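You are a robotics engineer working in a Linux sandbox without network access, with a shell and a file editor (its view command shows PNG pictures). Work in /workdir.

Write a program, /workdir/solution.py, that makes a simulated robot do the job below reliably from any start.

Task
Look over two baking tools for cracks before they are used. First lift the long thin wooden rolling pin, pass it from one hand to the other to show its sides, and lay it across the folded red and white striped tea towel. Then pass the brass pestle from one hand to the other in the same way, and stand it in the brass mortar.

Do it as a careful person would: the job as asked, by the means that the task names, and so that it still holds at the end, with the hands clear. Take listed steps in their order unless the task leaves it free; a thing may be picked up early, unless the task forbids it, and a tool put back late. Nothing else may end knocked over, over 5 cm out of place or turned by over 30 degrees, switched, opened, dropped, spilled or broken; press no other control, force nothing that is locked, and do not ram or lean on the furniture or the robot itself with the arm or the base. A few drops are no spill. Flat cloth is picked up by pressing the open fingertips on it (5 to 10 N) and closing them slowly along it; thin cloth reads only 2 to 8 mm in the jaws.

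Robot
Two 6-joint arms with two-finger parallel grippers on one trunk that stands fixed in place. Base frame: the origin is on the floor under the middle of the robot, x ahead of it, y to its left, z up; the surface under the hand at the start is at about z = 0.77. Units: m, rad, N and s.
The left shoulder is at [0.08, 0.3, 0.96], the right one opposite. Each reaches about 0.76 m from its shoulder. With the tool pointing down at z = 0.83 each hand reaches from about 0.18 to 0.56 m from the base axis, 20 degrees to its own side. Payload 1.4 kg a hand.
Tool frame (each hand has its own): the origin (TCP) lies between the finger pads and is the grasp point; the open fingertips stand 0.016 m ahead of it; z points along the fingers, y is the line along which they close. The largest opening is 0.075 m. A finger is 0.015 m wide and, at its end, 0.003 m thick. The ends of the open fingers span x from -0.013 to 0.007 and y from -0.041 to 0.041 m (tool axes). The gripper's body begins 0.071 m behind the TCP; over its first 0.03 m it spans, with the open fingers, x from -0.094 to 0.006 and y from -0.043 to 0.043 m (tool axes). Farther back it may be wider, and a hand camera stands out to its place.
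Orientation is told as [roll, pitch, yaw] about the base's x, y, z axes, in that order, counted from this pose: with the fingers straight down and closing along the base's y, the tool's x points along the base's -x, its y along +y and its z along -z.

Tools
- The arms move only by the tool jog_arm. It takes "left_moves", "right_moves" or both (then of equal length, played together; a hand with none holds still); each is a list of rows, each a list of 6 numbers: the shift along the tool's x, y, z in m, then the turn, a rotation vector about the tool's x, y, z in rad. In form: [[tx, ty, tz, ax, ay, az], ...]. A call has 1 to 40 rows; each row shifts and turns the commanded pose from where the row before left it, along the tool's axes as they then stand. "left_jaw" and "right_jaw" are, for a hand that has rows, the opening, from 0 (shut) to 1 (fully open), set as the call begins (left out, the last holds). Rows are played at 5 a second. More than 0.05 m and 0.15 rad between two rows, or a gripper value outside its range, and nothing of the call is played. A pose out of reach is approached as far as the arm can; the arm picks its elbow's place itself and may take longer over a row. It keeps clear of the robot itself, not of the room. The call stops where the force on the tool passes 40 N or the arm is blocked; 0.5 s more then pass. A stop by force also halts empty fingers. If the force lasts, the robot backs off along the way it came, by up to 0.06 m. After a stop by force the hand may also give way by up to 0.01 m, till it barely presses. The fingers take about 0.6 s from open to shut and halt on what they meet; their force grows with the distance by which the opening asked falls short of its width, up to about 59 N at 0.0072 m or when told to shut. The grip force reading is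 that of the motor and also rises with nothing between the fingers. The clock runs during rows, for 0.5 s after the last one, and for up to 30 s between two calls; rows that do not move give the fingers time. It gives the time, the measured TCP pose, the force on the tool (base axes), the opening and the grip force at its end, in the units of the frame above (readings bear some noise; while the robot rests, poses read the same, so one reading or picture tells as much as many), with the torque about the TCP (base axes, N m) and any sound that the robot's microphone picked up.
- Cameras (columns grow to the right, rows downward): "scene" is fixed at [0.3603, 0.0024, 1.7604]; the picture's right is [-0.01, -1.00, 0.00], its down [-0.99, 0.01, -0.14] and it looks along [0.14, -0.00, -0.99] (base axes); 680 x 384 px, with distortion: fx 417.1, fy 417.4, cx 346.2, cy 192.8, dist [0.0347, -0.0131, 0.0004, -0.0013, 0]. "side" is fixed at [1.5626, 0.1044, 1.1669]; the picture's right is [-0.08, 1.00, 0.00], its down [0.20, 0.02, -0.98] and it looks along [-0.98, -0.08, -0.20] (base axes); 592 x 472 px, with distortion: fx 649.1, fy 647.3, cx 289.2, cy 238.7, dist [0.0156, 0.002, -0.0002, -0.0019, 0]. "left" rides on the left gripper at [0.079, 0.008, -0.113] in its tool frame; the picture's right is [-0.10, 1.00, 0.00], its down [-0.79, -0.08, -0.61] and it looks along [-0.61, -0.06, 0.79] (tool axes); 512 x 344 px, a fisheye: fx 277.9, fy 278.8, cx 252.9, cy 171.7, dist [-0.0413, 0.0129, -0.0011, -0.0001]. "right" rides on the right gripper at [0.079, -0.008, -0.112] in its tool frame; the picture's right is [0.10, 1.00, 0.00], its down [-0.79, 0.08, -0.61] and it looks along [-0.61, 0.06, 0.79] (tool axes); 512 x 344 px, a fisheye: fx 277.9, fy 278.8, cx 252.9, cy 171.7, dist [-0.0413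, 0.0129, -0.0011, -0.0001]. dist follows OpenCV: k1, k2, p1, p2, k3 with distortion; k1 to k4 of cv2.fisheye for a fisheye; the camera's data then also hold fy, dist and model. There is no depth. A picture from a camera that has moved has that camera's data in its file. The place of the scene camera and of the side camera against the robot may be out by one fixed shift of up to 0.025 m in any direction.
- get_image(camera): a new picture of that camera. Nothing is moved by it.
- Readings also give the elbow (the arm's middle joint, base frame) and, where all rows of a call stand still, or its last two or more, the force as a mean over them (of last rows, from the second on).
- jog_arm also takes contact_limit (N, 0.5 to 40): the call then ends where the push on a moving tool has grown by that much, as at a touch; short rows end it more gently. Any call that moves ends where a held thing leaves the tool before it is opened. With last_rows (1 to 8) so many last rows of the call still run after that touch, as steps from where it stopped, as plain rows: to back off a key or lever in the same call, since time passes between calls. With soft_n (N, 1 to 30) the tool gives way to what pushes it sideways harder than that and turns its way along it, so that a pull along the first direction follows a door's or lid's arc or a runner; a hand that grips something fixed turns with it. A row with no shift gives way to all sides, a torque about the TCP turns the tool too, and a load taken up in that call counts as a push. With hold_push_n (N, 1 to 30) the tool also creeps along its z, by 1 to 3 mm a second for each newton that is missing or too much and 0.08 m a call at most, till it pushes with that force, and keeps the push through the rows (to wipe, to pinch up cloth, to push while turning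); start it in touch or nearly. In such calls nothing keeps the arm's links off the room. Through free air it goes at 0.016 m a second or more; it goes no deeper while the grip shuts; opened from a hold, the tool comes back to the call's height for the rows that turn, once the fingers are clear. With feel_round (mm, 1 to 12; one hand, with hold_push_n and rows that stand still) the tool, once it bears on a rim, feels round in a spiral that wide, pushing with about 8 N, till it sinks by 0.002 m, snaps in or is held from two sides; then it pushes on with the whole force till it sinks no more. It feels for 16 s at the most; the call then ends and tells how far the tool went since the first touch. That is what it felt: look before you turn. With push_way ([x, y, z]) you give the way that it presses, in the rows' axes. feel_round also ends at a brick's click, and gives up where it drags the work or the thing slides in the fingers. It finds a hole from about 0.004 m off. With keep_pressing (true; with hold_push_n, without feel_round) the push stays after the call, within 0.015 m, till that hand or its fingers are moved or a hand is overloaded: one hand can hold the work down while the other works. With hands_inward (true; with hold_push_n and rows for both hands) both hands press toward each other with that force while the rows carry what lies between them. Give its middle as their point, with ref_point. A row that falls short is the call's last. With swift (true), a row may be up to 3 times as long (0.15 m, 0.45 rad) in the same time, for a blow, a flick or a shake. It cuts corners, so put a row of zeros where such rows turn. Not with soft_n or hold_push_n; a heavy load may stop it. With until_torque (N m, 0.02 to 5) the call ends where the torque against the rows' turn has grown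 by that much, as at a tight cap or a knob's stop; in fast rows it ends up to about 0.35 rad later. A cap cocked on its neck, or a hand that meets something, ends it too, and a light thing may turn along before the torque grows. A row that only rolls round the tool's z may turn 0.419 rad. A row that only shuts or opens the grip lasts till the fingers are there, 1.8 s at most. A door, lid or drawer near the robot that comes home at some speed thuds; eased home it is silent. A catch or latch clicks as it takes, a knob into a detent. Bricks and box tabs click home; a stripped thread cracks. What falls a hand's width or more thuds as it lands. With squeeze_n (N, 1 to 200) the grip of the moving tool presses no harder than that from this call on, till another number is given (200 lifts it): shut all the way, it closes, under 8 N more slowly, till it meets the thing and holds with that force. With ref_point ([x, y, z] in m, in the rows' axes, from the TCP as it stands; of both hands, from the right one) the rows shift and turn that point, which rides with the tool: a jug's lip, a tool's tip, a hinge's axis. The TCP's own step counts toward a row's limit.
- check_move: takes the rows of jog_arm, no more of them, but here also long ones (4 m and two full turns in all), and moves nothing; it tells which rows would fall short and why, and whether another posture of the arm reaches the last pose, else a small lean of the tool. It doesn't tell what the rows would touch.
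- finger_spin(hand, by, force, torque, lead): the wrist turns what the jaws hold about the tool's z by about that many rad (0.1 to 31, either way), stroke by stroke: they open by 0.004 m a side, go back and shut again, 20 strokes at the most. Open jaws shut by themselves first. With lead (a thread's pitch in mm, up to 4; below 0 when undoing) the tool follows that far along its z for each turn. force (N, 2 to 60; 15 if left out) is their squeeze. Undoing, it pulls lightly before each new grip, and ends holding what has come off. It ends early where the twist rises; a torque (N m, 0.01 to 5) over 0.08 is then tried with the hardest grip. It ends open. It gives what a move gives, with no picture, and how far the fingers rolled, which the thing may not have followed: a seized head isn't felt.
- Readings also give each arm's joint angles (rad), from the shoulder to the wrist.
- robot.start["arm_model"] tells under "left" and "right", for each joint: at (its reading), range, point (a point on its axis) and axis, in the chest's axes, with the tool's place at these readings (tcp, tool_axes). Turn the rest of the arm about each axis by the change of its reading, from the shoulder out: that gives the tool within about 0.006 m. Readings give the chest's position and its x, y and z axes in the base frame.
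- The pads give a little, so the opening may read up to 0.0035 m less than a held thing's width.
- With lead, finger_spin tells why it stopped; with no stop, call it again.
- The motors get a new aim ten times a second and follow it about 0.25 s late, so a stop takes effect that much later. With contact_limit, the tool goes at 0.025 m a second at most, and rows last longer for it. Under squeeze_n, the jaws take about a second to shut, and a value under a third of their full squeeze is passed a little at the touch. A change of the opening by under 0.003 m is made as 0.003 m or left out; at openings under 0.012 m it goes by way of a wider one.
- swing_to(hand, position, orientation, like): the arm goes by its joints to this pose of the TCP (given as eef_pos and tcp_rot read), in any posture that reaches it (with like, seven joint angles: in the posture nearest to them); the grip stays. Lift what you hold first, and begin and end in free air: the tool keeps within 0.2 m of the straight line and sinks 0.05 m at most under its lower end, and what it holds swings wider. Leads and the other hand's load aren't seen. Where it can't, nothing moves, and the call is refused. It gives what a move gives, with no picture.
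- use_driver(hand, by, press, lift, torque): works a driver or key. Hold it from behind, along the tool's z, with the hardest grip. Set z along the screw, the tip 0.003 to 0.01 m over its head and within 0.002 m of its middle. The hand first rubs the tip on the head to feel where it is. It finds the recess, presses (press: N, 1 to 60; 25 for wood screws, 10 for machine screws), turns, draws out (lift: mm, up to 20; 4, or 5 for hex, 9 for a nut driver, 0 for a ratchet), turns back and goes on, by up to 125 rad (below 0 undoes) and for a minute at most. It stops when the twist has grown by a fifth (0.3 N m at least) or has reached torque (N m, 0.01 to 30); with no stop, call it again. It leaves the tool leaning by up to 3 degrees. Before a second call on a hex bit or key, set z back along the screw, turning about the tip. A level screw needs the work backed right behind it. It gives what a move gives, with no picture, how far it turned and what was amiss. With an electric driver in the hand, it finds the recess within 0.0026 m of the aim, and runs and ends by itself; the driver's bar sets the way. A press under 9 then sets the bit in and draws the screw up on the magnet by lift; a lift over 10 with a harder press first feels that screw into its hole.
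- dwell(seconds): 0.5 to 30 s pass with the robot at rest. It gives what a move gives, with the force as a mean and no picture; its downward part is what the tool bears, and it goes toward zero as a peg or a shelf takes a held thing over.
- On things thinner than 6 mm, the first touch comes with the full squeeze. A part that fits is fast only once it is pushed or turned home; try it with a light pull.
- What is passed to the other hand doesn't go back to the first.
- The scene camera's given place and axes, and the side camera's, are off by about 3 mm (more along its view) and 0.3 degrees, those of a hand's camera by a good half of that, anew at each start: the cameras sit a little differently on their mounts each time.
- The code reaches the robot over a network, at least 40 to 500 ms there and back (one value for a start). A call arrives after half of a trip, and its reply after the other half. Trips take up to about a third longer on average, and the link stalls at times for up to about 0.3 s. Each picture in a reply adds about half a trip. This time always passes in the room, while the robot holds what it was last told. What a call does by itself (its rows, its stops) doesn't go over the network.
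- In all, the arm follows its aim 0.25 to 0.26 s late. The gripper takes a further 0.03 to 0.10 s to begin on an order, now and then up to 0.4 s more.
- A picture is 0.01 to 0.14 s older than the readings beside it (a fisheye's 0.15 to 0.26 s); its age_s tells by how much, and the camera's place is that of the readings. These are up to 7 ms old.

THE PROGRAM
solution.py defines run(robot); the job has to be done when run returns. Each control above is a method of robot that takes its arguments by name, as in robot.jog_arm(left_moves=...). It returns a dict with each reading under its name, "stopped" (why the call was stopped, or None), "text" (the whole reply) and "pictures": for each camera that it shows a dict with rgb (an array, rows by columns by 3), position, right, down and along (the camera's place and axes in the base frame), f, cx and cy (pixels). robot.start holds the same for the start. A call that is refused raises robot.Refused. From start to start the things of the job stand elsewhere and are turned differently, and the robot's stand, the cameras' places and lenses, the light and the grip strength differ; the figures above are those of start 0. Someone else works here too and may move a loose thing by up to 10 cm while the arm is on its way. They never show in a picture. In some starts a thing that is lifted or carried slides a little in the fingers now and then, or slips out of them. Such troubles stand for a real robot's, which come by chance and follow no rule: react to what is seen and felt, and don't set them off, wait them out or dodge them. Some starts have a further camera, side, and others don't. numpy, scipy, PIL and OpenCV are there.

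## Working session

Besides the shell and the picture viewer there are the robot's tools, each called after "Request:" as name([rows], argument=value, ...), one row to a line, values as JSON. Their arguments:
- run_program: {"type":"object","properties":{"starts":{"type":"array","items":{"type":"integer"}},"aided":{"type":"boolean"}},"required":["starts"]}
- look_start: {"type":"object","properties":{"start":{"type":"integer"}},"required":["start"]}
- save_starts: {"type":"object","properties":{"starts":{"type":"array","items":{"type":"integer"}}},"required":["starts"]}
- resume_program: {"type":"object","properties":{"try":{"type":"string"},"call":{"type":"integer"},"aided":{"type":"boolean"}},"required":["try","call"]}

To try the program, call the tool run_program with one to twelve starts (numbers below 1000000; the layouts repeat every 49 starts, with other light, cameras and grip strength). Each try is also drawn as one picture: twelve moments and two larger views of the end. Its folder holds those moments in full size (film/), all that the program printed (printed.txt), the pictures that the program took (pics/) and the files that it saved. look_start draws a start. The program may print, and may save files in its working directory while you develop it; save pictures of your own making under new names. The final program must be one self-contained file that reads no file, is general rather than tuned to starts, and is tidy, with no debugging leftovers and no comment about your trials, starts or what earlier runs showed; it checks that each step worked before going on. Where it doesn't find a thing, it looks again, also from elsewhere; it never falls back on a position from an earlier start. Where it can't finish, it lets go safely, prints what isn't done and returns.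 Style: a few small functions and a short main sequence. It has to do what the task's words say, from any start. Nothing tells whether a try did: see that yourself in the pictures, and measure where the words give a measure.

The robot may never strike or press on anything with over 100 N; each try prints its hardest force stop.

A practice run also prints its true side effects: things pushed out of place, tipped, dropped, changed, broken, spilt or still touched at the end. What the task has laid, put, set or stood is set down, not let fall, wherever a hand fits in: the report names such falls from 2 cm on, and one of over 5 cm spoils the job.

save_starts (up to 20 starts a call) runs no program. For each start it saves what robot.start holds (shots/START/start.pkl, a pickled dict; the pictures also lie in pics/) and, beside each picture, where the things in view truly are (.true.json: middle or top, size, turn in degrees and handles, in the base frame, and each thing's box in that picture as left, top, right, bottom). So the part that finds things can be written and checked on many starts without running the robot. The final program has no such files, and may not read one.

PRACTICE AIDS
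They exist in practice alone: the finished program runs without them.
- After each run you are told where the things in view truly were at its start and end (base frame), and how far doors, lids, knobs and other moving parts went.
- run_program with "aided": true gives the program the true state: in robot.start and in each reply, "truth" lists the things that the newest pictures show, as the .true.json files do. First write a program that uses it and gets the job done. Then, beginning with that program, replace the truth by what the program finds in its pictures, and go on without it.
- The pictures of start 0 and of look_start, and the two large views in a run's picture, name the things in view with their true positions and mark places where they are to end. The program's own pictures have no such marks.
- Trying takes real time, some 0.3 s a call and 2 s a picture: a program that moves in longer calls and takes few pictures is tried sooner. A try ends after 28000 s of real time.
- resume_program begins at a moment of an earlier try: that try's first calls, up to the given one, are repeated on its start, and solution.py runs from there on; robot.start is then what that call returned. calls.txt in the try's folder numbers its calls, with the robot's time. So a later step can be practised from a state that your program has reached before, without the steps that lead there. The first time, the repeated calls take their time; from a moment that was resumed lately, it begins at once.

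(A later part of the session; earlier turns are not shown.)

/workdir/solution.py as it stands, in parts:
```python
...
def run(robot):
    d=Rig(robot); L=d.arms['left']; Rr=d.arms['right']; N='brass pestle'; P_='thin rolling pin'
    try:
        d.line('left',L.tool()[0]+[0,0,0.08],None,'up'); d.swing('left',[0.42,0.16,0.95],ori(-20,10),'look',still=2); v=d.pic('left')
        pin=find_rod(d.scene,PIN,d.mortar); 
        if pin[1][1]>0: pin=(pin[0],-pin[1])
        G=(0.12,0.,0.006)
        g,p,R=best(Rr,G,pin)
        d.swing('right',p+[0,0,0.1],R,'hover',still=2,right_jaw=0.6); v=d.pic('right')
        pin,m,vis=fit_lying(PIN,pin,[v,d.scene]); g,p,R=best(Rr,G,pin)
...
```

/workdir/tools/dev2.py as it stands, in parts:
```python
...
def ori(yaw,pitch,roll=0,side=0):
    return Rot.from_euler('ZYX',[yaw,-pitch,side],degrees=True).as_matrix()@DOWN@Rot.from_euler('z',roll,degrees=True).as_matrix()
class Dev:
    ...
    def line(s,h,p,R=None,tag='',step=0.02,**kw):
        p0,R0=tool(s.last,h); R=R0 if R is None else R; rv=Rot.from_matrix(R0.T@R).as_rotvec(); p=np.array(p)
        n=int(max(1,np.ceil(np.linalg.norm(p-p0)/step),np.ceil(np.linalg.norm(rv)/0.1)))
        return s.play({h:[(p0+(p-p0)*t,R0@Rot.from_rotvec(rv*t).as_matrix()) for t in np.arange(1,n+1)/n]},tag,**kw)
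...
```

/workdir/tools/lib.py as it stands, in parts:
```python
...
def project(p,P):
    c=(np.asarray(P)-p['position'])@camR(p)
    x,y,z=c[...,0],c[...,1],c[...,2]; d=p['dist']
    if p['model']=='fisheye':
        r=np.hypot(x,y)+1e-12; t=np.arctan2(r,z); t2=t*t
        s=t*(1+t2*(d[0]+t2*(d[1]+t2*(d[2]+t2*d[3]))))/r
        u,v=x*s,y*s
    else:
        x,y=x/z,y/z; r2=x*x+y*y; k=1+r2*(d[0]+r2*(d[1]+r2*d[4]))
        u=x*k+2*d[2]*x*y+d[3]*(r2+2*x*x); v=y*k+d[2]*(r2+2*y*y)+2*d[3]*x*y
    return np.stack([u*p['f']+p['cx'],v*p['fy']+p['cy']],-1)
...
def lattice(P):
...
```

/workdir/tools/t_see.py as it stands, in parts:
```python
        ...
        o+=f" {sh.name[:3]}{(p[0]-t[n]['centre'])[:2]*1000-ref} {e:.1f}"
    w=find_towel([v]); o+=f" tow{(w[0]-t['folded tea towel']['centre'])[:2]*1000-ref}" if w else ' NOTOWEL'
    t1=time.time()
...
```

View /workdir/view/m.png

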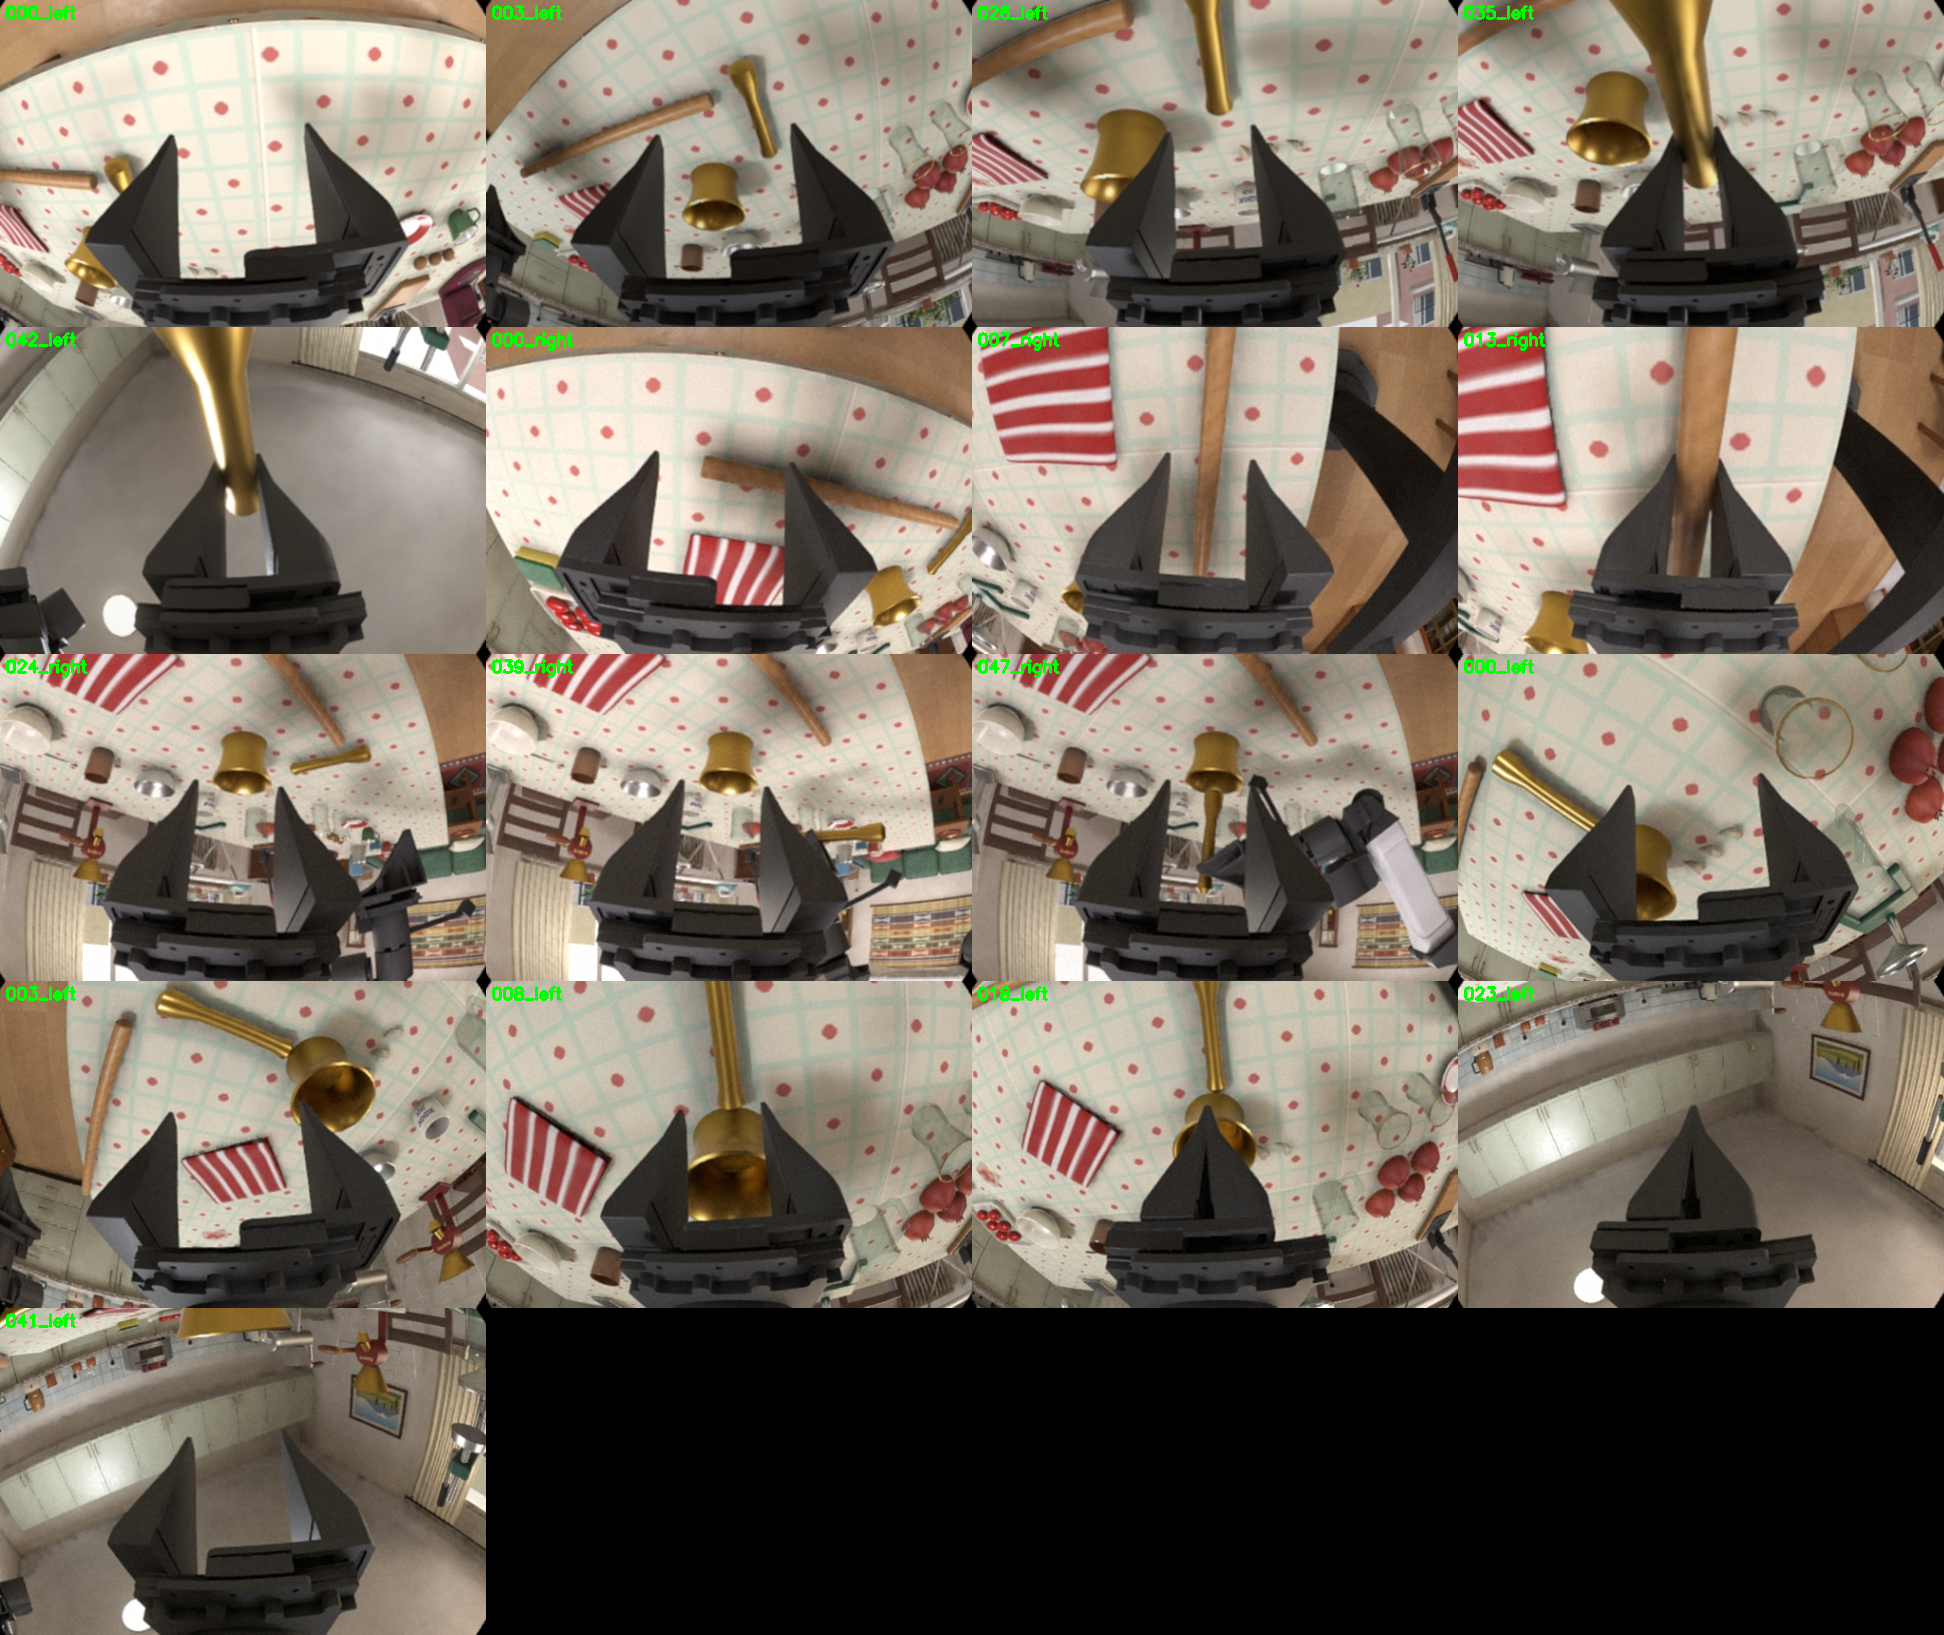

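```bash
cd /workdir; cat > src/a_head.py <<'E'
"""Look over a rolling pin and a pestle: pass each from hand to hand, then lay the pin across
the tea towel and stand the pestle in the mortar.

All places are reckoned in the frame of the overhead camera. The dots of the tablecloth tie the
hand cameras, and through them the arms, to that frame. The pose of a thing is (middle, axis),
that of a tool (place, axes); a grip is the pose of a thing in the tool's frame.
"""
from dataclasses import dataclass

import cv2
import numpy as np
from scipy.ndimage import distance_transform_edt, median as labelled_median
from scipy.optimize import least_squares
from scipy.spatial import cKDTree
from scipy.spatial.transform import Rotation

TABLE, CLUTTER_TOP = 0.77, 0.86
AHEAD, LEFT, UP = np.eye(3)


@dataclass(eq=False)
class Shape:
    """Half widths r at the stations s along a thing's axis, counted from its middle; the height
    of its middle when it rests, and the station of its centre of mass."""
    name: str
    colour: str
    s: list
    r: list
    height: float
    balance: float = 0.0
    weight: float = 0.0


PIN = Shape("rolling pin", "wood", [-0.21, 0.21], [0.011, 0.011], 0.011, weight=1.1)
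PESTLE = Shape("pestle", "brass", [-0.081, -0.075, -0.059, -0.033, 0.057, 0.074, 0.081],
               [0.008, 0.016, 0.0145, 0.0085, 0.01, 0.012, 0.005], 0.014, -0.013, 4.0)
MORTAR = Shape("mortar", "brass", [-0.0385, -0.022, 0.015, 0.0385], [0.042, 0.036, 0.04, 0.049], 0.0385)
TOWEL = Shape("tea towel", "red", [-0.08, 0.08], [0.08, 0.08], 0.0085)
TOWEL_TOP, MORTAR_FLOOR = TABLE + 2 * TOWEL.height, TABLE + 0.017


class Trouble(Exception):
    """A step did not work out."""


# ---------------------------------------------------------------- geometry

def length(v):
    return np.sqrt(np.einsum("...i,...i->...", v, v))


def unit(v):
    return v / (length(v)[..., None] + 1e-12)


def vector(*parts):
    return np.stack(np.broadcast_arrays(*parts), -1)


def level(heading):
    return vector(np.cos(heading), np.sin(heading), 0.0)


def ramp(value, low, high):
    return np.clip((value - low) / (high - low), 0, 1)


def spin(turn):
    return Rotation.from_rotvec(turn).as_matrix()


def twist(R):
    return Rotation.from_matrix(R).as_rotvec()


def back(R):
    return np.swapaxes(R, -1, -2)


def apply(R, v):
    return np.einsum("...ij,...j->...i", R, v)


def about(axis, angle):
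    """Rotation matrices about a coordinate axis."""
    R, i, j = np.zeros(np.shape(angle) + (3, 3)), (axis + 1) % 3, (axis + 2) % 3
    R[..., axis, axis] = 1
    R[..., i, i] = R[..., j, j] = np.cos(angle)
    R[..., j, i], R[..., i, j] = np.sin(angle), -np.sin(angle)
    return R


def frame(axis, toward):
    across = unit(np.cross(axis, toward))
    return np.stack(np.broadcast_arrays(axis, across, np.cross(axis, across)), -1)


def grip_at(station, lean, way, depth):
    """The grip at `station` of a rod, `depth` ahead of the grasp point, with the fingers leaning
    along it. The sign of `way` tells which of its ends lies on the camera's side."""
    axis = np.sign(way)[..., None] * vector(-np.cos(lean), 0.0, np.sin(lean))
    return depth * UP - station[..., None] * axis, axis


def holding(grip, pose, toward):
    """The tool that holds a thing at `pose`, its fingers pointing as near `toward` as can be."""
    axes = frame(pose[1], toward) @ back(frame(grip[1], UP))
    return pose[0] - apply(axes, grip[0]), axes


def carried(grip, tool):
    return tool[0] + apply(tool[1], grip[0]), apply(tool[1], grip[1])


def in_hand(pose, tool):
    return apply(back(tool[1]), pose[0] - tool[0]), apply(back(tool[1]), pose[1])


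def outside(*excess):
    """Signed distance to a box, from the excess over its size along each of its axes."""
    return np.sqrt(sum(np.maximum(e, 0) ** 2 for e in excess)) + np.minimum(np.maximum.reduce(excess), 0)


def apart(balls, others):
    """The gap between each ball (x, y, z, radius) and the nearest of the others."""
    a, b = balls[..., :3], others[..., :3]
    square = length(a)[..., None] ** 2 + length(b)[..., None, :] ** 2 - 2 * a @ back(b)
    return (np.sqrt(abs(square)) - others[..., None, :, 3]).min(-1) - balls[..., 3]


def placed(balls, place, axes):
    centres = place[..., None, :] + balls[:, :3] @ back(axes)
    return vector(*np.moveaxis(centres, -1, 0), balls[:, 3])


def rod_balls(shape, pose):
    stations = np.linspace(shape.s[0] + 0.009, shape.s[-1] - 0.009, int(shape.s[-1] / 0.009))
    centres = pose[0][..., None, :] + stations[:, None] * pose[1][..., None, :]
    return vector(*np.moveaxis(centres, -1, 0), np.interp(stations, shape.s, shape.r))


E
cat > src/b_kin.py <<'E'
# ---------------------------------------------------------------- the arms

LIMITS = np.array([[-2.5, -1.535, 0.36, -1.535, -1.535, -2.059], [2.5, 2.059, 3.054, 1.535, 1.535, 2.059]])
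JOINT_AXES = (2, 1, 1, 1, 0, 2)
LINKS = np.array([[20, 0, 0], [0, 0, 264], [-60, 0, 245], [0, 0, 74], [0, 0, 0], [44, 0, 166.4]]) / 1000
CAMERA, JAWS = np.array([0.079, 0, -0.113]), 0.075

# Balls (x, y, z, radius in mm) that cover a finger, with y counted from its pad, and the links.
FINGER = np.array([[0, 2, 10, 6], [-3, 5, -2, 9], [-17, 5, -8, 9], [-3, 9, -18, 11], [-30, 9, -22, 11],
                   [-5, 12, -38, 13], [-45, 12, -38, 13], [-7, 12, -60, 14], [-40, 12, -60, 14],
                   [-64, 12, -50, 13], [-85, 12, -64, 14]]) / 1000
COVER = {1: [[0, 0, z, 50] for z in (0, -66, -132, -198)],
         2: [[0, 0, z, 46] for z in (0, -61, -122, -184)],
         3: [[0, 0, 0, 42], [-60, 0, 0, 42]],
         5: [[x, y, -88, 22] for x in (-14, -46, -78) for y in (-24, 24)]
         + [[-44, 0, -125, 42], [15, 0, -124, 10], [45, 0, -124, 10], [85, 0, -120, 22]]}


class Arm:
    """An arm and what it holds. Its joints read with offsets and its root is shifted; this error
    is learnt from the hand camera."""

    def __init__(self, hand, reply):
        self.hand, self.side = hand, 1 if hand == "left" else -1
        self.root = np.array([0.06, 0.3 * self.side, 0.96])
        self.error, self.fixes = np.zeros(9), []
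        self.load = self.other = None
        self.read(reply)
        self.aim = self.joints

    def read(self, reply):
        q, sign = reply[self.hand + "_joint angles"], -self.side
        self.joints = np.array([sign * q[0], q[1], q[3], q[4], sign * (q[5] - np.pi / 2), sign * q[6]])
        self.gap = reply[self.hand + "_finger_gap"]

    def chain(self, joints, error):
        """The far end and the axes of each link."""
        place, axes, frames = self.root + error[6:], np.eye(3), []
        for axis, link, angle in zip(JOINT_AXES, LINKS, np.moveaxis(joints + error[:6], -1, 0)):
            axes = axes @ about(axis, angle)
            place = place + axes @ link
            frames.append((place, axes))
        return frames

    def tool(self, joints=None):
        return self.chain(self.joints if joints is None else joints, self.error)[-1]

    def as_read(self, joints):
        return self.chain(joints, np.zeros(9))[-1]

    def reach(self, place, axes):
        """Joint readings for tool poses; NaN where the arm is too short."""
        x, y, z = np.moveaxis(place - axes @ LINKS[5] - self.root - self.error[6:], -1, 0)
        yaw = np.arctan2(y, x)
        hand = about(2, -yaw) @ axes
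        pitch = np.arctan2(hand[..., 0, 2], hand[..., 2, 2]) % (2 * np.pi)
        out = np.hypot(x, y) - LINKS[0, 0] - LINKS[3, 2] * np.sin(pitch)
        up = z - LINKS[3, 2] * np.cos(pitch)
        upper, fore = length(LINKS[1:3])
        with np.errstate(invalid="ignore"):
            bend = np.arccos((out ** 2 + up ** 2 - upper ** 2 - fore ** 2) / (2 * upper * fore))
        shoulder = np.arctan2(out, up) - np.arctan2(fore * np.sin(bend), upper + fore * np.cos(bend))
        elbow = bend - np.arctan2(LINKS[2, 0], LINKS[2, 2])
        swivel, roll = -np.arcsin(hand[..., 1, 2].clip(-1, 1)), np.arctan2(hand[..., 1, 0], hand[..., 1, 1])
        return vector(yaw, shoulder, elbow, pitch - shoulder - elbow, swivel, roll) - self.error[:6]

    def balls(self, joints, gap):
        """Balls that cover the links and, last, the fingers."""
        frames, finger = self.chain(joints, self.error), FINGER + [0, gap / 2, 0, 0]
        parts = [placed(np.array(balls) / 1000, *frames[link]) for link, balls in COVER.items()]
        return np.concatenate(parts + [placed(finger * [1, sign, 1, 1], *frames[5]) for sign in (1, -1)], -2)

    def body(self):
        """Balls that cover the arm and its load as they are now."""
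        load = [rod_balls(self.load[0], carried(self.load[1], self.tool()))] if self.load else []
        return np.concatenate([self.balls(self.joints, self.gap)] + load)

    def learn(self, place, axes):
        """Take in a true pose of the tool at the present joints; the newest counts most."""
        self.fixes.append((self.joints, place, axes))
        joints, places, turns = map(np.array, zip(*self.fixes))
        weights = np.r_[np.full(len(joints) - 1, 0.3), 1][:, None]

        def misses(error):
            p, R = self.chain(joints, error)[-1]
            return np.r_[(weights * np.c_[(p - places) / 0.001, twist(R @ back(turns)) / 0.004]).ravel(),
                         error / [0.03, 0.03, 0.03, 0.05, 0.05, 0.05, 0.02, 0.02, 0.012]]

        self.error = least_squares(misses, self.error, x_scale=0.01).x


E
cat > src/c_see.py <<'E'
# ---------------------------------------------------------------- pictures

CELL = 0.0025
GRID = np.stack(np.meshgrid(np.arange(0.1, 1.05, CELL), np.arange(-0.65, 0.6, CELL), indexing="ij"), -1)


def disc(size):
    return cv2.getStructuringElement(cv2.MORPH_ELLIPSE, (int(size) | 1, int(size) | 1))


def morph(image, operation, size):
    return cv2.morphologyEx(image.astype(np.float32), operation, disc(size))


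def blur(image, sigma):
    return cv2.GaussianBlur(image.astype(np.float32), (0, 0), sigma)


class View:
    """A picture with its camera, and its colours as log ratios to the cloth's white."""

    def __init__(self, picture):
        self.place = np.array(picture["position"], float)
        self.axes = np.array([picture["right"], picture["down"], picture["along"]], float).T
        self.focal = np.array([picture["f"], picture.get("fy", picture["f"])])
        self.centre = np.array([picture["cx"], picture["cy"]])
        self.lens = np.r_[picture.get("dist", []), np.zeros(5)][:5]
        self.fisheye = picture.get("model") == "fisheye"
        rgb = blur(picture["rgb"], 0.6) + 6
        pale = (rgb.min(2) > 0.72 * rgb.max(2)) & (rgb.min(2) > 0.5 * np.percentile(rgb, 90))
        tone = np.log(rgb / np.median(rgb[pale] if pale.any() else rgb.reshape(-1, 3), 0))
        self.red, self.yellow, self.light = tone[..., 0] - tone[..., 1], tone[..., 1] - tone[..., 2], tone[..., 1]
        self.sight = self.unproject(np.indices(rgb.shape[1::-1]).T.astype(float))
        self.hidden = (self.light < -0.7) & (abs(self.red) < 0.2) & (self.yellow < 0.15)

    def bend(self, angle):
        return np.polyval(np.r_[self.lens[3::-1], 1], angle ** 2)

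    def project(self, points):
        x, y, z = np.moveaxis((points - self.place) @ self.axes, -1, 0)
        if self.fisheye:
            radius = np.hypot(x, y) + 1e-12
            angle = np.minimum(np.arctan2(radius, z), 1.5)
            return vector(x, y) * (angle * self.bend(angle) / radius)[..., None] * self.focal + self.centre
        k1, k2, p1, p2, k3 = self.lens
        x, y = np.clip([x, y] / np.maximum(z, 1e-3), -1.3, 1.3)
        q = x * x + y * y
        gain = 1 + q * (k1 + q * (k2 + q * k3)) + 2 * (p1 * y + p2 * x)
        return vector(x * gain + p2 * q, y * gain + p1 * q) * self.focal + self.centre

    def unproject(self, pixels):
        """Rays in the camera's axes."""
        plane = (pixels - self.centre) / self.focal
        if self.fisheye:
            angle = radius = length(plane) + 1e-12
            for _ in range(4):
                angle = radius / self.bend(angle)
            return np.dstack([plane * (np.sin(angle) / radius)[..., None], np.cos(angle)])
        plane = cv2.undistortPoints(plane.reshape(-1, 1, 2), np.eye(3), self.lens).reshape(plane.shape)
        return unit(vector(plane[..., 0], plane[..., 1], 1.0))

    def carry(self, pivot, shift, turn):
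        self.place, self.axes = pivot + shift + turn @ (self.place - pivot), turn @ self.axes

    def covered(self, balls):
        """The pixels that look at any of the balls."""
        towards = (balls[:, :3] - self.place) @ self.axes
        clear = length(towards) > balls[:, 3] + 0.03
        tangent = np.sqrt(length(towards[clear]) ** 2 - balls[clear, 3] ** 2)
        return (self.sight.astype(np.float32) @ (towards[clear].T / tangent).astype(np.float32)).max(-1) > 1

    def from_above(self, image, z):
        """The image laid onto GRID at height z; zero where the camera does not see it well."""
        points = vector(GRID[..., 0], GRID[..., 1], z)
        uv = self.project(points).astype(np.float32)
        steep = length(points - self.place) < 3 * (self.place[2] - z)
        return cv2.remap(image.astype(np.float32), uv[..., 0], uv[..., 1], cv2.INTER_LINEAR) * steep

    def evidence(self, colour, bulk=None):
        """+1 where the colour shows, -1 where it does not, 0 where the view is blocked.
        Glare, and patches of the colour that are wider than `bulk` pixels, tell nothing either."""
        hue = self.red / np.maximum(self.yellow, 0.01)
        wood = ramp(self.yellow, 0.06, 0.2) * ramp(hue, 0.6, 0.75) * ramp(hue, 1.9, 1.4)
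        brass = ramp(self.yellow, 0.1, 0.3) * ramp(hue, 0.7, 0.55)
        red = ramp(self.red - np.maximum(self.yellow, 0), 0.35, 0.7)
        match, blocked = {"wood": wood, "brass": brass, "red": red}[colour], self.hidden
        if colour == "brass":
            match, blocked = morph(match, cv2.MORPH_CLOSE, 7 if self.fisheye else 3), blocked | (self.light > 0.35)
        if colour == "red":
            blocked = blocked | (np.maximum(wood, brass) > 0.5)
        blocked = blocked & (match < 0.5)
        if bulk:
            blocked |= morph(match > 0.5, cv2.MORPH_OPEN, bulk) > 0
        return (2 * match - 1) * ~blocked


def on_table(place, rays):
    """Where rays meet the table, as complex numbers."""
    points = place + rays * ((TABLE - place[..., 2:]) / np.minimum(rays[..., 2:], -0.02))
    return points[..., 0] + 1j * points[..., 1]


# ---------------------------------------------------------------- the tablecloth

def dot_rays(view):
    """Rays to the red dots of the tablecloth."""
    bump = morph(blur(view.red - 0.6 * np.maximum(view.yellow, 0), 0.5), cv2.MORPH_TOPHAT, 41 if view.fisheye else 13)
    count, labels, boxes, _ = cv2.connectedComponentsWithStats((bump > 0.25).astype(np.uint8))
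    dots = []
    for label, (x, y, w, h, area) in enumerate(boxes):
        if not 6 <= area <= 1500 or min(x, y, bump.shape[1] - x - w, bump.shape[0] - y - h) == 0:
            continue
        box = np.s_[y:y + h, x:x + w]
        rays, weights = view.sight[box][labels[box] == label] @ view.axes.T, bump[box][labels[box] == label] - 0.2
        points = on_table(view.place, rays)
        narrow, wide = 4 * np.sqrt(abs(np.linalg.eigvalsh(np.cov(points.real, points.imag))))
        if rays[:, 2].max() < -0.12 and narrow > 0.007 and wide < min(0.026, 2.2 * narrow):
            dots.append(unit(weights @ rays))
    return np.reshape(dots, (-1, 3))


def find_lattice(view):
    """Step and origin (complex numbers) of the square lattice of dots, or None."""
    dots = on_table(view.place, dot_rays(view))
    if len(dots) < 20:
        return None
    points, middle = vector(dots.real, dots.imag), dots.mean()
    gaps, nearest = cKDTree(points).query(points, 5)
    steps, pitch = (dots[nearest[:, 1:]] - dots[:, None]).ravel(), np.median(gaps[:, 1:3])
    step = pitch * np.exp(0.25j * np.angle(np.sum(steps[abs(abs(steps) / pitch - 1) < 0.1] ** 4)))
    cells = (dots[np.argsort(abs(dots - middle))[:25]] - middle) / step
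    phase = np.angle(np.exp(2j * np.pi * vector(cells.real, cells.imag)).sum(0)) / (2 * np.pi)
    origin = middle + step * complex(*phase)
    for reach in (0.25, 0.4, 0.8):
        cells = (dots - origin) / step
        good = (abs(cells - np.round(cells)) < 0.1) & (abs(dots - origin) < reach)
        if good.sum() < 6:
            return None
        step, origin = np.polyfit(np.round(cells[good]), dots[good], 1)
    return step, origin


def register(view, lattice, pivot, spread):
    """The shift and the turn about `pivot` that put the view's dots on the lattice, or None.
    `spread` is the likely size of the turn."""
    step, origin = lattice
    rays = dot_rays(view)
    rays = rays[abs(on_table(view.place, rays) - complex(*view.place[:2])) < 0.6]
    if len(rays) < 8:
        return None

    def cast(x):
        R = spin(x[..., 3:])
        place, turned = (pivot + x[..., :3] + apply(R, view.place - pivot))[..., None, :], rays @ back(R)
        return place, turned, (on_table(place, turned) - origin) / step

    def misses(x, cells):
        place, turned, _ = cast(x)
        nodes = np.round(cells) * step + origin
        return (unit(vector(nodes.real, nodes.imag, TABLE) - place) - turned) * view.focal[0]

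    tries = np.random.default_rng(0).normal(size=(8000, 6)) * [0, 0, 0.004, spread, spread, 1.4 * spread]
    cells = cast(tries)[2]
    waves = np.exp(2j * np.pi * np.stack([cells.real, cells.imag])) @ -rays[:, 2]
    best = np.argmax(abs(waves).sum(0))
    slip = complex(*np.angle(waves[:, best])) / (2 * np.pi) * step
    x = tries[best] - [slip.real, slip.imag, 0, 0, 0, 0]
    for _ in range(3):
        cells = cast(x)[2]
        x = least_squares(lambda y: np.r_[misses(y, cells).ravel(), y / spread / np.repeat([0.6, 2], 3)],
                          x, loss="cauchy", f_scale=1.5, x_scale=0.01).x
    good = length(misses(x, cast(x)[2])) < 1.5
    return (x[:3], spin(x[3:])) if good.sum() >= max(8, 0.6 * len(rays)) and length(x[:3]) < spread else None


def bare_cloth(views, lattice):
    """The cells of GRID in which some view shows the cloth's pattern."""
    cells = (GRID[..., 0] + 1j * GRID[..., 1] - lattice[1]) / lattice[0]
    label = (cells.real % 1 * 24).astype(int) % 24 * 24 + (cells.imag % 1 * 24).astype(int) % 24
    plain = views[0].from_above((abs(views[0].yellow) < 0.1) & ~views[0].hidden, TABLE) > 0.99

    def detail(maps):
        return np.dstack([(layer - blur(layer, 3)).clip(-0.05, 0.05) for layer in maps])

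    maps = [[view.from_above(layer, TABLE) for layer in (view.red, 0.4 * view.light)] for view in views]
    pattern = detail([labelled_median(layer[plain], label[plain], np.arange(24 * 24))[label] for layer in maps[0]])
    likeness = [blur((seen * pattern).sum(-1), 3) / np.sqrt(blur(length(seen) ** 2, 3) * blur(length(pattern) ** 2, 3) + 1e-9)
                for seen in map(detail, maps)]
    return np.max(likeness, 0) > 0.6


# ---------------------------------------------------------------- finding things

def depth_inside(shape, middle, axis, place, rays):
    """How far (m) each ray passes inside the outline of a turned thing."""
    s, r = np.array(shape.s)[:, None], np.array(shape.r)[:, None]
    offset, cos = middle - place, rays @ axis
    sin = np.sqrt(np.maximum(1 - cos ** 2, 1e-6))
    aside = abs(rays @ np.cross(axis, offset)) / sin
    along = (cos * (rays @ offset) - axis @ offset) / sin
    body = np.minimum(np.interp(along / sin, shape.s, shape.r) - aside, s[-1] * sin - abs(along))
    squash = r * np.maximum(abs(cos), 0.02)
    x, y = aside / r, (along - s * sin) / squash
    size = np.hypot(x, y)
    return np.maximum(body, ((1 - size) * size / (np.hypot(x / r, y / squash) + 1e-9)).max(0))


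def sighting(view, shape, pose, others):
    """Rays near the thing's expected outline, and whether each shows the thing's colour."""
    distance = max(length(pose[0] - view.place), 0.1)
    width = 2 * max(shape.r) * view.focal[0] / (min(distance, 0.2) if view.fisheye else distance)
    near = view.covered(rod_balls(shape, pose) + [0, 0, 0, 0.03])
    if view.fisheye:
        near[::2] = near[:, ::2] = False
    rays, evidence = view.sight[near] @ view.axes.T, view.evidence(shape.colour, 2.2 * width if shape is PIN else None)[near]
    keep = evidence != 0
    for other, place in others.items():
        if other is not shape and other.colour == shape.colour:
            keep &= depth_inside(other, *place, view.place, rays) < -0.003
    return view.place, rays[keep], (evidence[keep] + 1) / 2, distance / view.focal[0]


def fit(shape, pose, spread, views, others, axes=np.eye(3)):
    """Fit a thing's outline to the views, from `pose`. `spread` holds the likely shifts along and
    turns about `axes`. Returns the pose and the share of its visible outline that matches."""
    def moved(x):
        return pose[0] + axes @ (x * spread)[:3], spin(axes @ (x * spread)[3:]) @ pose[1]

    x = np.zeros(6)
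    for soft in (0.006, 0.003, 0.0):
        seen = [sighting(view, shape, moved(x), others) for view in views]

        def misfit(y):
            trial = moved(y)
            return np.concatenate([0.5 + 0.5 * np.tanh(depth_inside(shape, *trial, place, rays) / max(soft, pixel)) - shows
                                   for place, rays, shows, pixel in seen] + [y])

        x = least_squares(misfit, x, max_nfev=10, ftol=1e-4, xtol=1e-3).x
    shown = np.concatenate([shows[depth_inside(shape, *moved(x), place, rays) > 0] for place, rays, shows, _ in seen])
    return moved(x), shown.sum() / (len(shown) + 30)


def search(evidence, shape, headings):
    """Best (score, place, heading) for a thing's footprint in a map over GRID."""
    offsets = np.arange(-int(1.5 * shape.s[-1] / CELL) - 4, int(1.5 * shape.s[-1] / CELL) + 5) * CELL
    best = (-np.inf,)
    for heading in headings:
        cells = (offsets[:, None] + 1j * offsets) * np.exp(-1j * heading)
        stencil = abs(cells) < 0.045 if shape is MORTAR else abs(cells.imag) < np.interp(cells.real, shape.s, shape.r, 0, 0)
        score = cv2.filter2D(evidence, -1, stencil.astype(np.float32) / stencil.sum(), borderType=cv2.BORDER_CONSTANT)
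        if score.max() > best[0]:
            best = score.max(), GRID[np.unravel_index(score.argmax(), score.shape)], heading
    return best


def find_towel(views):
    total = np.zeros(GRID.shape[:2], np.float32)
    for view in views:
        evidence = view.from_above(view.evidence("red"), TOWEL_TOP)
        stripes = morph(evidence, cv2.MORPH_CLOSE, 0.022 / CELL)
        striped = morph((stripes > 0.5) & (evidence < 0), cv2.MORPH_DILATE, 0.05 / CELL)
        total += np.where(stripes > 0, stripes * striped, stripes)
    score, place, heading = search(total.clip(-1, 1), TOWEL, np.radians(np.arange(0, 90, 5)))
    return (np.r_[place, TABLE + TOWEL.height], level(heading)) if score > 0.4 else None


def on_towel(point, towel, margin=0.0):
    return abs((point - towel[0]) @ frame(towel[1], UP))[:2].max() < TOWEL.s[-1] - margin


def find_resting(shape, views, others):
    """The pose of the mortar or a lying rod, or None."""
    z, stride = TABLE + shape.height, {PIN: 2, PESTLE: 5, MORTAR: 180}[shape]
    for view in views:
        bulk = None if shape is MORTAR else 0.045 * view.focal[0] / (view.place[2] - z)
        evidence = view.from_above(view.evidence(shape.colour, bulk), z)
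        score, place, heading = search(evidence, shape, np.radians(np.arange(0, 180, stride)))
        middle = np.r_[place, z]
        if shape is not MORTAR and TOWEL in others and on_towel(middle, others[TOWEL]):
            middle += (view.place - middle) * (TOWEL_TOP - TABLE) / (view.place[2] - z)
        guesses = {MORTAR: [UP], PIN: [level(heading)], PESTLE: [level(heading), -level(heading)]}[shape]
        pose, match = max((fit(shape, (middle, axis), RESTING, views, others) for axis in guesses), key=lambda f: f[1])
        if score > 0.25 and match > 0.65:
            return pose
    return None


def find_standing(views, others):
    """The pose of the pestle if it stands in the mortar, upright or leaning on the rim, or None."""
    foot = np.r_[others[MORTAR][0][:2], MORTAR_FLOOR]
    guesses = [(foot + PESTLE.s[-1] * axis, axis) for axis in [UP, *unit(UP + 0.65 * level(np.arange(16) * np.pi / 8))]]
    scores = [sum((2 * shows[depth_inside(PESTLE, *guess, place, rays) > 0] - 1).sum() for place, rays, shows, _ in
                  (sighting(view, PESTLE, guess, others) for view in views)) for guess in guesses]
    pose, match = fit(PESTLE, guesses[np.argmax(scores)], [0.01, 0.01, 0.003, 0.2, 0.2, 0.2], views, others)
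    inside = length(pose[0] + PESTLE.s[0] * pose[1] - foot) < 0.035
    return pose if match > 0.55 and inside else None


RESTING = np.array([0.02, 0.02, 0.001, 0.004, 0.004, 0.2])


E
cat > src/d_plan.py <<'E'
# ---------------------------------------------------------------- planning

TRUNK = [([0.08, 0, 0.868], [0.12, 0.42, 0.028]), ([0, 0, 1.2], [0.06, 0.06, 0.5])]
OPENING, BLOCKED = 0.05, 1000.0
FINGERTIPS = np.array([[x, y * (OPENING / 2 + 0.003), 0.016, 0] for x in (-0.008, 0.007) for y in (-1, 1)])


class Table:
    """The things of the job where they rest, and maps of the table top and the clutter on it."""

    def __init__(self):
        self.poses = {}
        self.clutter, self.edge = np.full((2, *GRID.shape[:2]), -0.01)

    def chart(self, views, lattice):
        """Whatever is not bare cloth, a known thing or beyond the table's edge counts as clutter."""
        def signed(mask):
            return (distance_transform_edt(mask) - distance_transform_edt(~mask)) * CELL

        free = bare_cloth(views, lattice)
        hull = cv2.convexHull(cv2.findNonZero(morph(free, cv2.MORPH_OPEN, 0.04 / CELL).astype(np.uint8)))
        self.edge = signed(cv2.fillConvexPoly(np.zeros(free.shape, np.uint8), hull, 1) > 0)
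        for view in views:
            free |= (self.edge < 0.025) & (view.from_above(view.yellow > 0.1 if view.fisheye else view.light < 9, TABLE) > 0.5)
        points = vector(GRID[..., 0], GRID[..., 1], TABLE)
        for shape, pose in self.poses.items():
            for z in (0.0, shape.height, 2 * pose[0][2] - 2 * TABLE):
                free |= self.distance(shape, points + (views[0].place - points) * z / (views[0].place[2] - TABLE)) < 0.022
        self.clutter = signed(morph(free, cv2.MORPH_CLOSE, 0.015 / CELL) > 0) - 0.008

    @staticmethod
    def at(chart, points):
        cell = ((points[..., :2] - GRID[0, 0]) / CELL).round().astype(int).clip(0, np.array(chart.shape) - 1)
        return chart[cell[..., 0], cell[..., 1]]

    def distance(self, shape, points, wall=1.0):
        middle, axis = self.poses[shape]
        along, across, third = np.moveaxis((points - middle) @ frame(axis, UP + 1e-3 * AHEAD), -1, 0)
        if shape is TOWEL:
            return outside(abs(along) - shape.s[-1], abs(across) - shape.r[0], abs(third) - shape.height)
        radial = np.hypot(across, third) - np.interp(along, shape.s, shape.r)
        return outside(np.maximum(radial, -radial - wall), abs(along) - shape.s[-1])

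    def room(self, balls):
        """The gap between each ball and the table, whatever is on it and the robot's trunk."""
        points = balls[..., :3]
        gaps = [points[..., 2] - TABLE, outside(self.at(self.clutter, points), points[..., 2] - CLUTTER_TOP)]
        gaps += [outside(*np.moveaxis(abs(points - middle) - half, -1, 0)) for middle, half in TRUNK]
        gaps += [self.distance(shape, points, 0.007 if shape is MORTAR else 1.0) for shape in self.poses]
        return np.minimum.reduce(gaps) - balls[..., 3]


def strain(table, arm, joints, gap, load=None, partner=None):
    """What it costs to stand so near the joints' ends, the things around and the partner's balls."""
    slack = np.minimum(joints - LIMITS[0], LIMITS[1] - joints)
    cost, fits = np.full(slack.shape[:-1], np.inf), (slack > 0).all(-1)
    balls = arm.balls(joints[fits], gap)
    room = np.full(balls.shape[:-1], np.inf)
    if load:
        grip = [np.broadcast_to(part, fits.shape + (3,))[fits] for part in load[1]]
        rod = rod_balls(load[0], carried(grip, arm.tool(joints[fits])))
        room = np.concatenate([room, apart(rod, balls[:, :-2 * len(FINGER)])], 1)
        balls = np.concatenate([balls, rod], 1)
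    if partner is not None:
        room = np.minimum(room, apart(balls, partner if partner.ndim == 2 else partner[fits]))
    room = np.minimum(room, table.room(balls))
    cost[fits] = ((np.maximum(1 - room / 0.04, 0) ** 3).sum(-1) + 2 * ramp(room.min(-1), 0.0, -0.005) ** 2
                  + BLOCKED * (room.min(-1) < -0.005) + 8 * (ramp(slack[fits], 0.3, 0) ** 3).sum(-1))
    return cost


def cheapest(trial, bounds, count=2500, rounds=5):
    """Evolve parameters within their bounds to the least cost. trial(*parameters) gives the costs
    and further arrays; those of the best are returned."""
    random, (low, high) = np.random.default_rng(0), np.array(bounds, float).T
    x = np.vstack([(low + high) / 2, random.uniform(low, high, (3 * count, len(low)))])
    for size in 0.12 * 0.55 ** np.arange(rounds):
        elite = x[np.argsort(trial(*x.T)[0])[:max(count // 80, 5)]]
        young = random.choice(elite, count // 3) + random.normal(size=(count // 3, len(low))) * size * (high - low)
        x = np.vstack([elite, young.clip(low, high)])
    results = trial(*x.T)
    return [result[np.argmin(results[0])] for result in results]


def travel_cost(arm, joints):
    return 0.4 * np.nan_to_num(length(joints - arm.joints))


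def plan_way(table, arm, joints, gap, load, distance):
    """The joints at the far end of the freest straight way out from `joints`."""
    place, axes = arm.tool(joints)

    def trial(*direction):
        way = unit(vector(*direction))
        path = arm.reach(place + way[:, None] * np.linspace(0, distance, 9)[1:, None], axes)
        cost = strain(table, arm, path, gap, load, arm.other.body())
        return np.minimum(cost, 100 + cost / 100).mean(1) + 4 * (way @ axes[:, 1]) ** 2 - way @ (UP - axes[:, 2]), path[:, -1]

    cost, end = cheapest(trial, [(-1, 1)] * 3, 150, 4)
    if not np.isfinite(cost):
        raise Trouble(f"the {arm.hand} hand has no straight way there")
    return end


def plan_route(table, arm, goal):
    """A joint path to the goal, bent where it has to be."""
    t = np.linspace(0, 1, 26)[:, None]

    def trial(*bends):
        first, second = vector(*bends[:6])[:, None], vector(*bends[6:])[:, None]
        path = arm.joints + t * (goal - arm.joints) + np.sin(np.pi * t) * first + np.sin(2 * np.pi * t) * second
        cost = strain(table, arm, path[:, 1:-1], arm.gap, arm.load, arm.other.body()).sum(1)
        return cost + 6 * (length(first) + 2 * length(second))[:, 0], cost, path

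    _, cost, path = trial(*np.zeros((12, 1)))
    if cost[0] < 4:
        return path[0]
    _, cost, path = cheapest(trial, [(-0.6, 0.6)] * 6 + [(-0.2, 0.2)] * 6, 100)
    if cost > BLOCKED:
        raise Trouble(f"the {arm.hand} arm has no free way")
    return path


def plan_take(table, arm, shape, stations, leans, ways):
    """Cost and joints of the best grasp on a lying rod, with the fingertips down beside it."""
    pose = table.poses[shape]

    def trial(station, lean, way, tilt):
        toward = tilt[:, None] * np.cross(UP, pose[1]) - UP
        place, axes = holding(grip_at(station, lean, way, 0.0), pose, toward)
        depth = (placed(FINGERTIPS, place, axes)[..., 2].min(1) - pose[0][2] + shape.height) / axes[:, 2, 2]
        joints = arm.reach(place - depth[:, None] * axes[..., 2], axes)
        return (strain(table, arm, joints, OPENING) + travel_cost(arm, joints) + (tilt / 0.08) ** 2 + (lean / 0.5) ** 2
                + ((station - np.mean(stations)) / np.ptp(stations) * 5) ** 2), joints

    return cheapest(trial, [stations, leans, ways, (-0.3, 0.3)])


def plan_put(table, arm, shape, rest, bounds, grip=None):
    """Cost, joints and grip to set a rod down. rest(*parameters) gives its pose, the way to point
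    the fingers and a cost; without a grip, the best one is sought too."""
    def trial(station, lean, way, *parameters):
        held = grip or grip_at(station, lean, way, 0.0)
        pose, toward, cost = rest(*parameters)
        joints = arm.reach(*holding(held, pose, toward))
        cost = cost + strain(table, arm, joints, OPENING, (shape, held)) + travel_cost(arm, joints)
        if grip is None:
            cost = cost + ((station - np.mean(stations)) / np.ptp(stations) * 3) ** 2 + ((lean - np.mean(leans)) / 0.4) ** 2
        return cost, joints, *np.broadcast_arrays(*held, joints[:, :3])[:2]

    stations, leans, ways = PUTTING_GRIPS[shape]
    cost, joints, *held = cheapest(trial, [stations, leans, ways] + bounds)
    return cost, joints, held


def lying_at(table, shape, centre, play):
    """Ways to lay a rod down within `play` of `centre`, well away from the other things."""
    def rest(x, y, heading, tilt):
        middle, axis = centre + vector(x, y, shape.height), level(heading)
        cost = 6 * (x * x + y * y) / play ** 2 + (tilt / 0.15) ** 2 + 50 * ramp(table.at(table.edge, middle), 0.07, 0.0)
        for other in {MORTAR, PESTLE} & set(table.poses) - {shape}:
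            gap = table.distance(other, rod_balls(shape, (middle, axis))[..., :3]).min(1)
            cost = cost + 8 * ramp(gap, 0.14, 0.0) ** 2
        return (middle, axis), tilt[:, None] * np.cross(UP, axis) - UP, cost

    return rest, [(-play, play), (-play, play), (-4, 4), (-0.5, 0.5)]


def standing_in(table, arm):
    """Ways to stand the pestle in the mortar; off centre or leaning only where reach demands it."""
    floor = np.r_[table.poses[MORTAR][0][:2], MORTAR_FLOOR]
    inward = unit((arm.root - floor) * [1, 1, 0])

    def rest(offset, tilt, heading):
        axis = unit(UP + np.maximum(tilt, 0)[:, None] * inward)
        middle = floor + offset[:, None] * inward + PESTLE.s[-1] * axis
        return (middle, axis), level(heading), (offset / 0.006) ** 2 + 150 * np.maximum(tilt, 0)

    return rest, [(0, 0.012), (-0.4, 0.3), (-2, 2)]


def plan_goal(table, arm, shape, grip=None):
    if shape is PESTLE:
        return plan_put(table, arm, shape, *standing_in(table, arm), grip)
    return plan_put(table, arm, shape, *lying_at(table, shape, np.r_[table.poses[TOWEL][0][:2], TOWEL_TOP], 0.025), grip)


def plan_meeting(table, giver, grip):
    """Joints of the giver and the taker at which the taker gets this grip, low over the table."""
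    taker, (shape, given) = giver.other, giver.load

    def trial(x, y, z, heading, slope, giver_roll, taker_roll):
        pose = vector(x, y, z), unit(level(heading) + np.tan(slope)[:, None] * UP)
        around = frame(pose[1], UP)
        tools = [holding(held, pose, apply(around, vector(0.0, np.sin(roll), np.cos(roll))))
                 for held, roll in ((given, giver_roll), (grip, taker_roll))]
        giving, taking = giver.reach(*tools[0]), taker.reach(*tools[1])
        waiting = taker.reach(tools[1][0] - 0.07 * tools[1][1][..., 2], tools[1][1])
        fits = np.all([((q > LIMITS[0]) & (q < LIMITS[1])).all(1) for q in (giving, taking, waiting)], 0)
        cost, mine = np.full(len(x), np.inf), giver.balls(giving[fits], giver.gap)
        cost[fits] = (strain(table, giver, giving[fits], giver.gap, giver.load)
                      + strain(table, taker, taking[fits], OPENING, (shape, grip), mine)
                      + strain(table, taker, waiting[fits], OPENING, None, mine))
        over = table.at(table.edge, pose[0]), table.at(table.clutter, pose[0])
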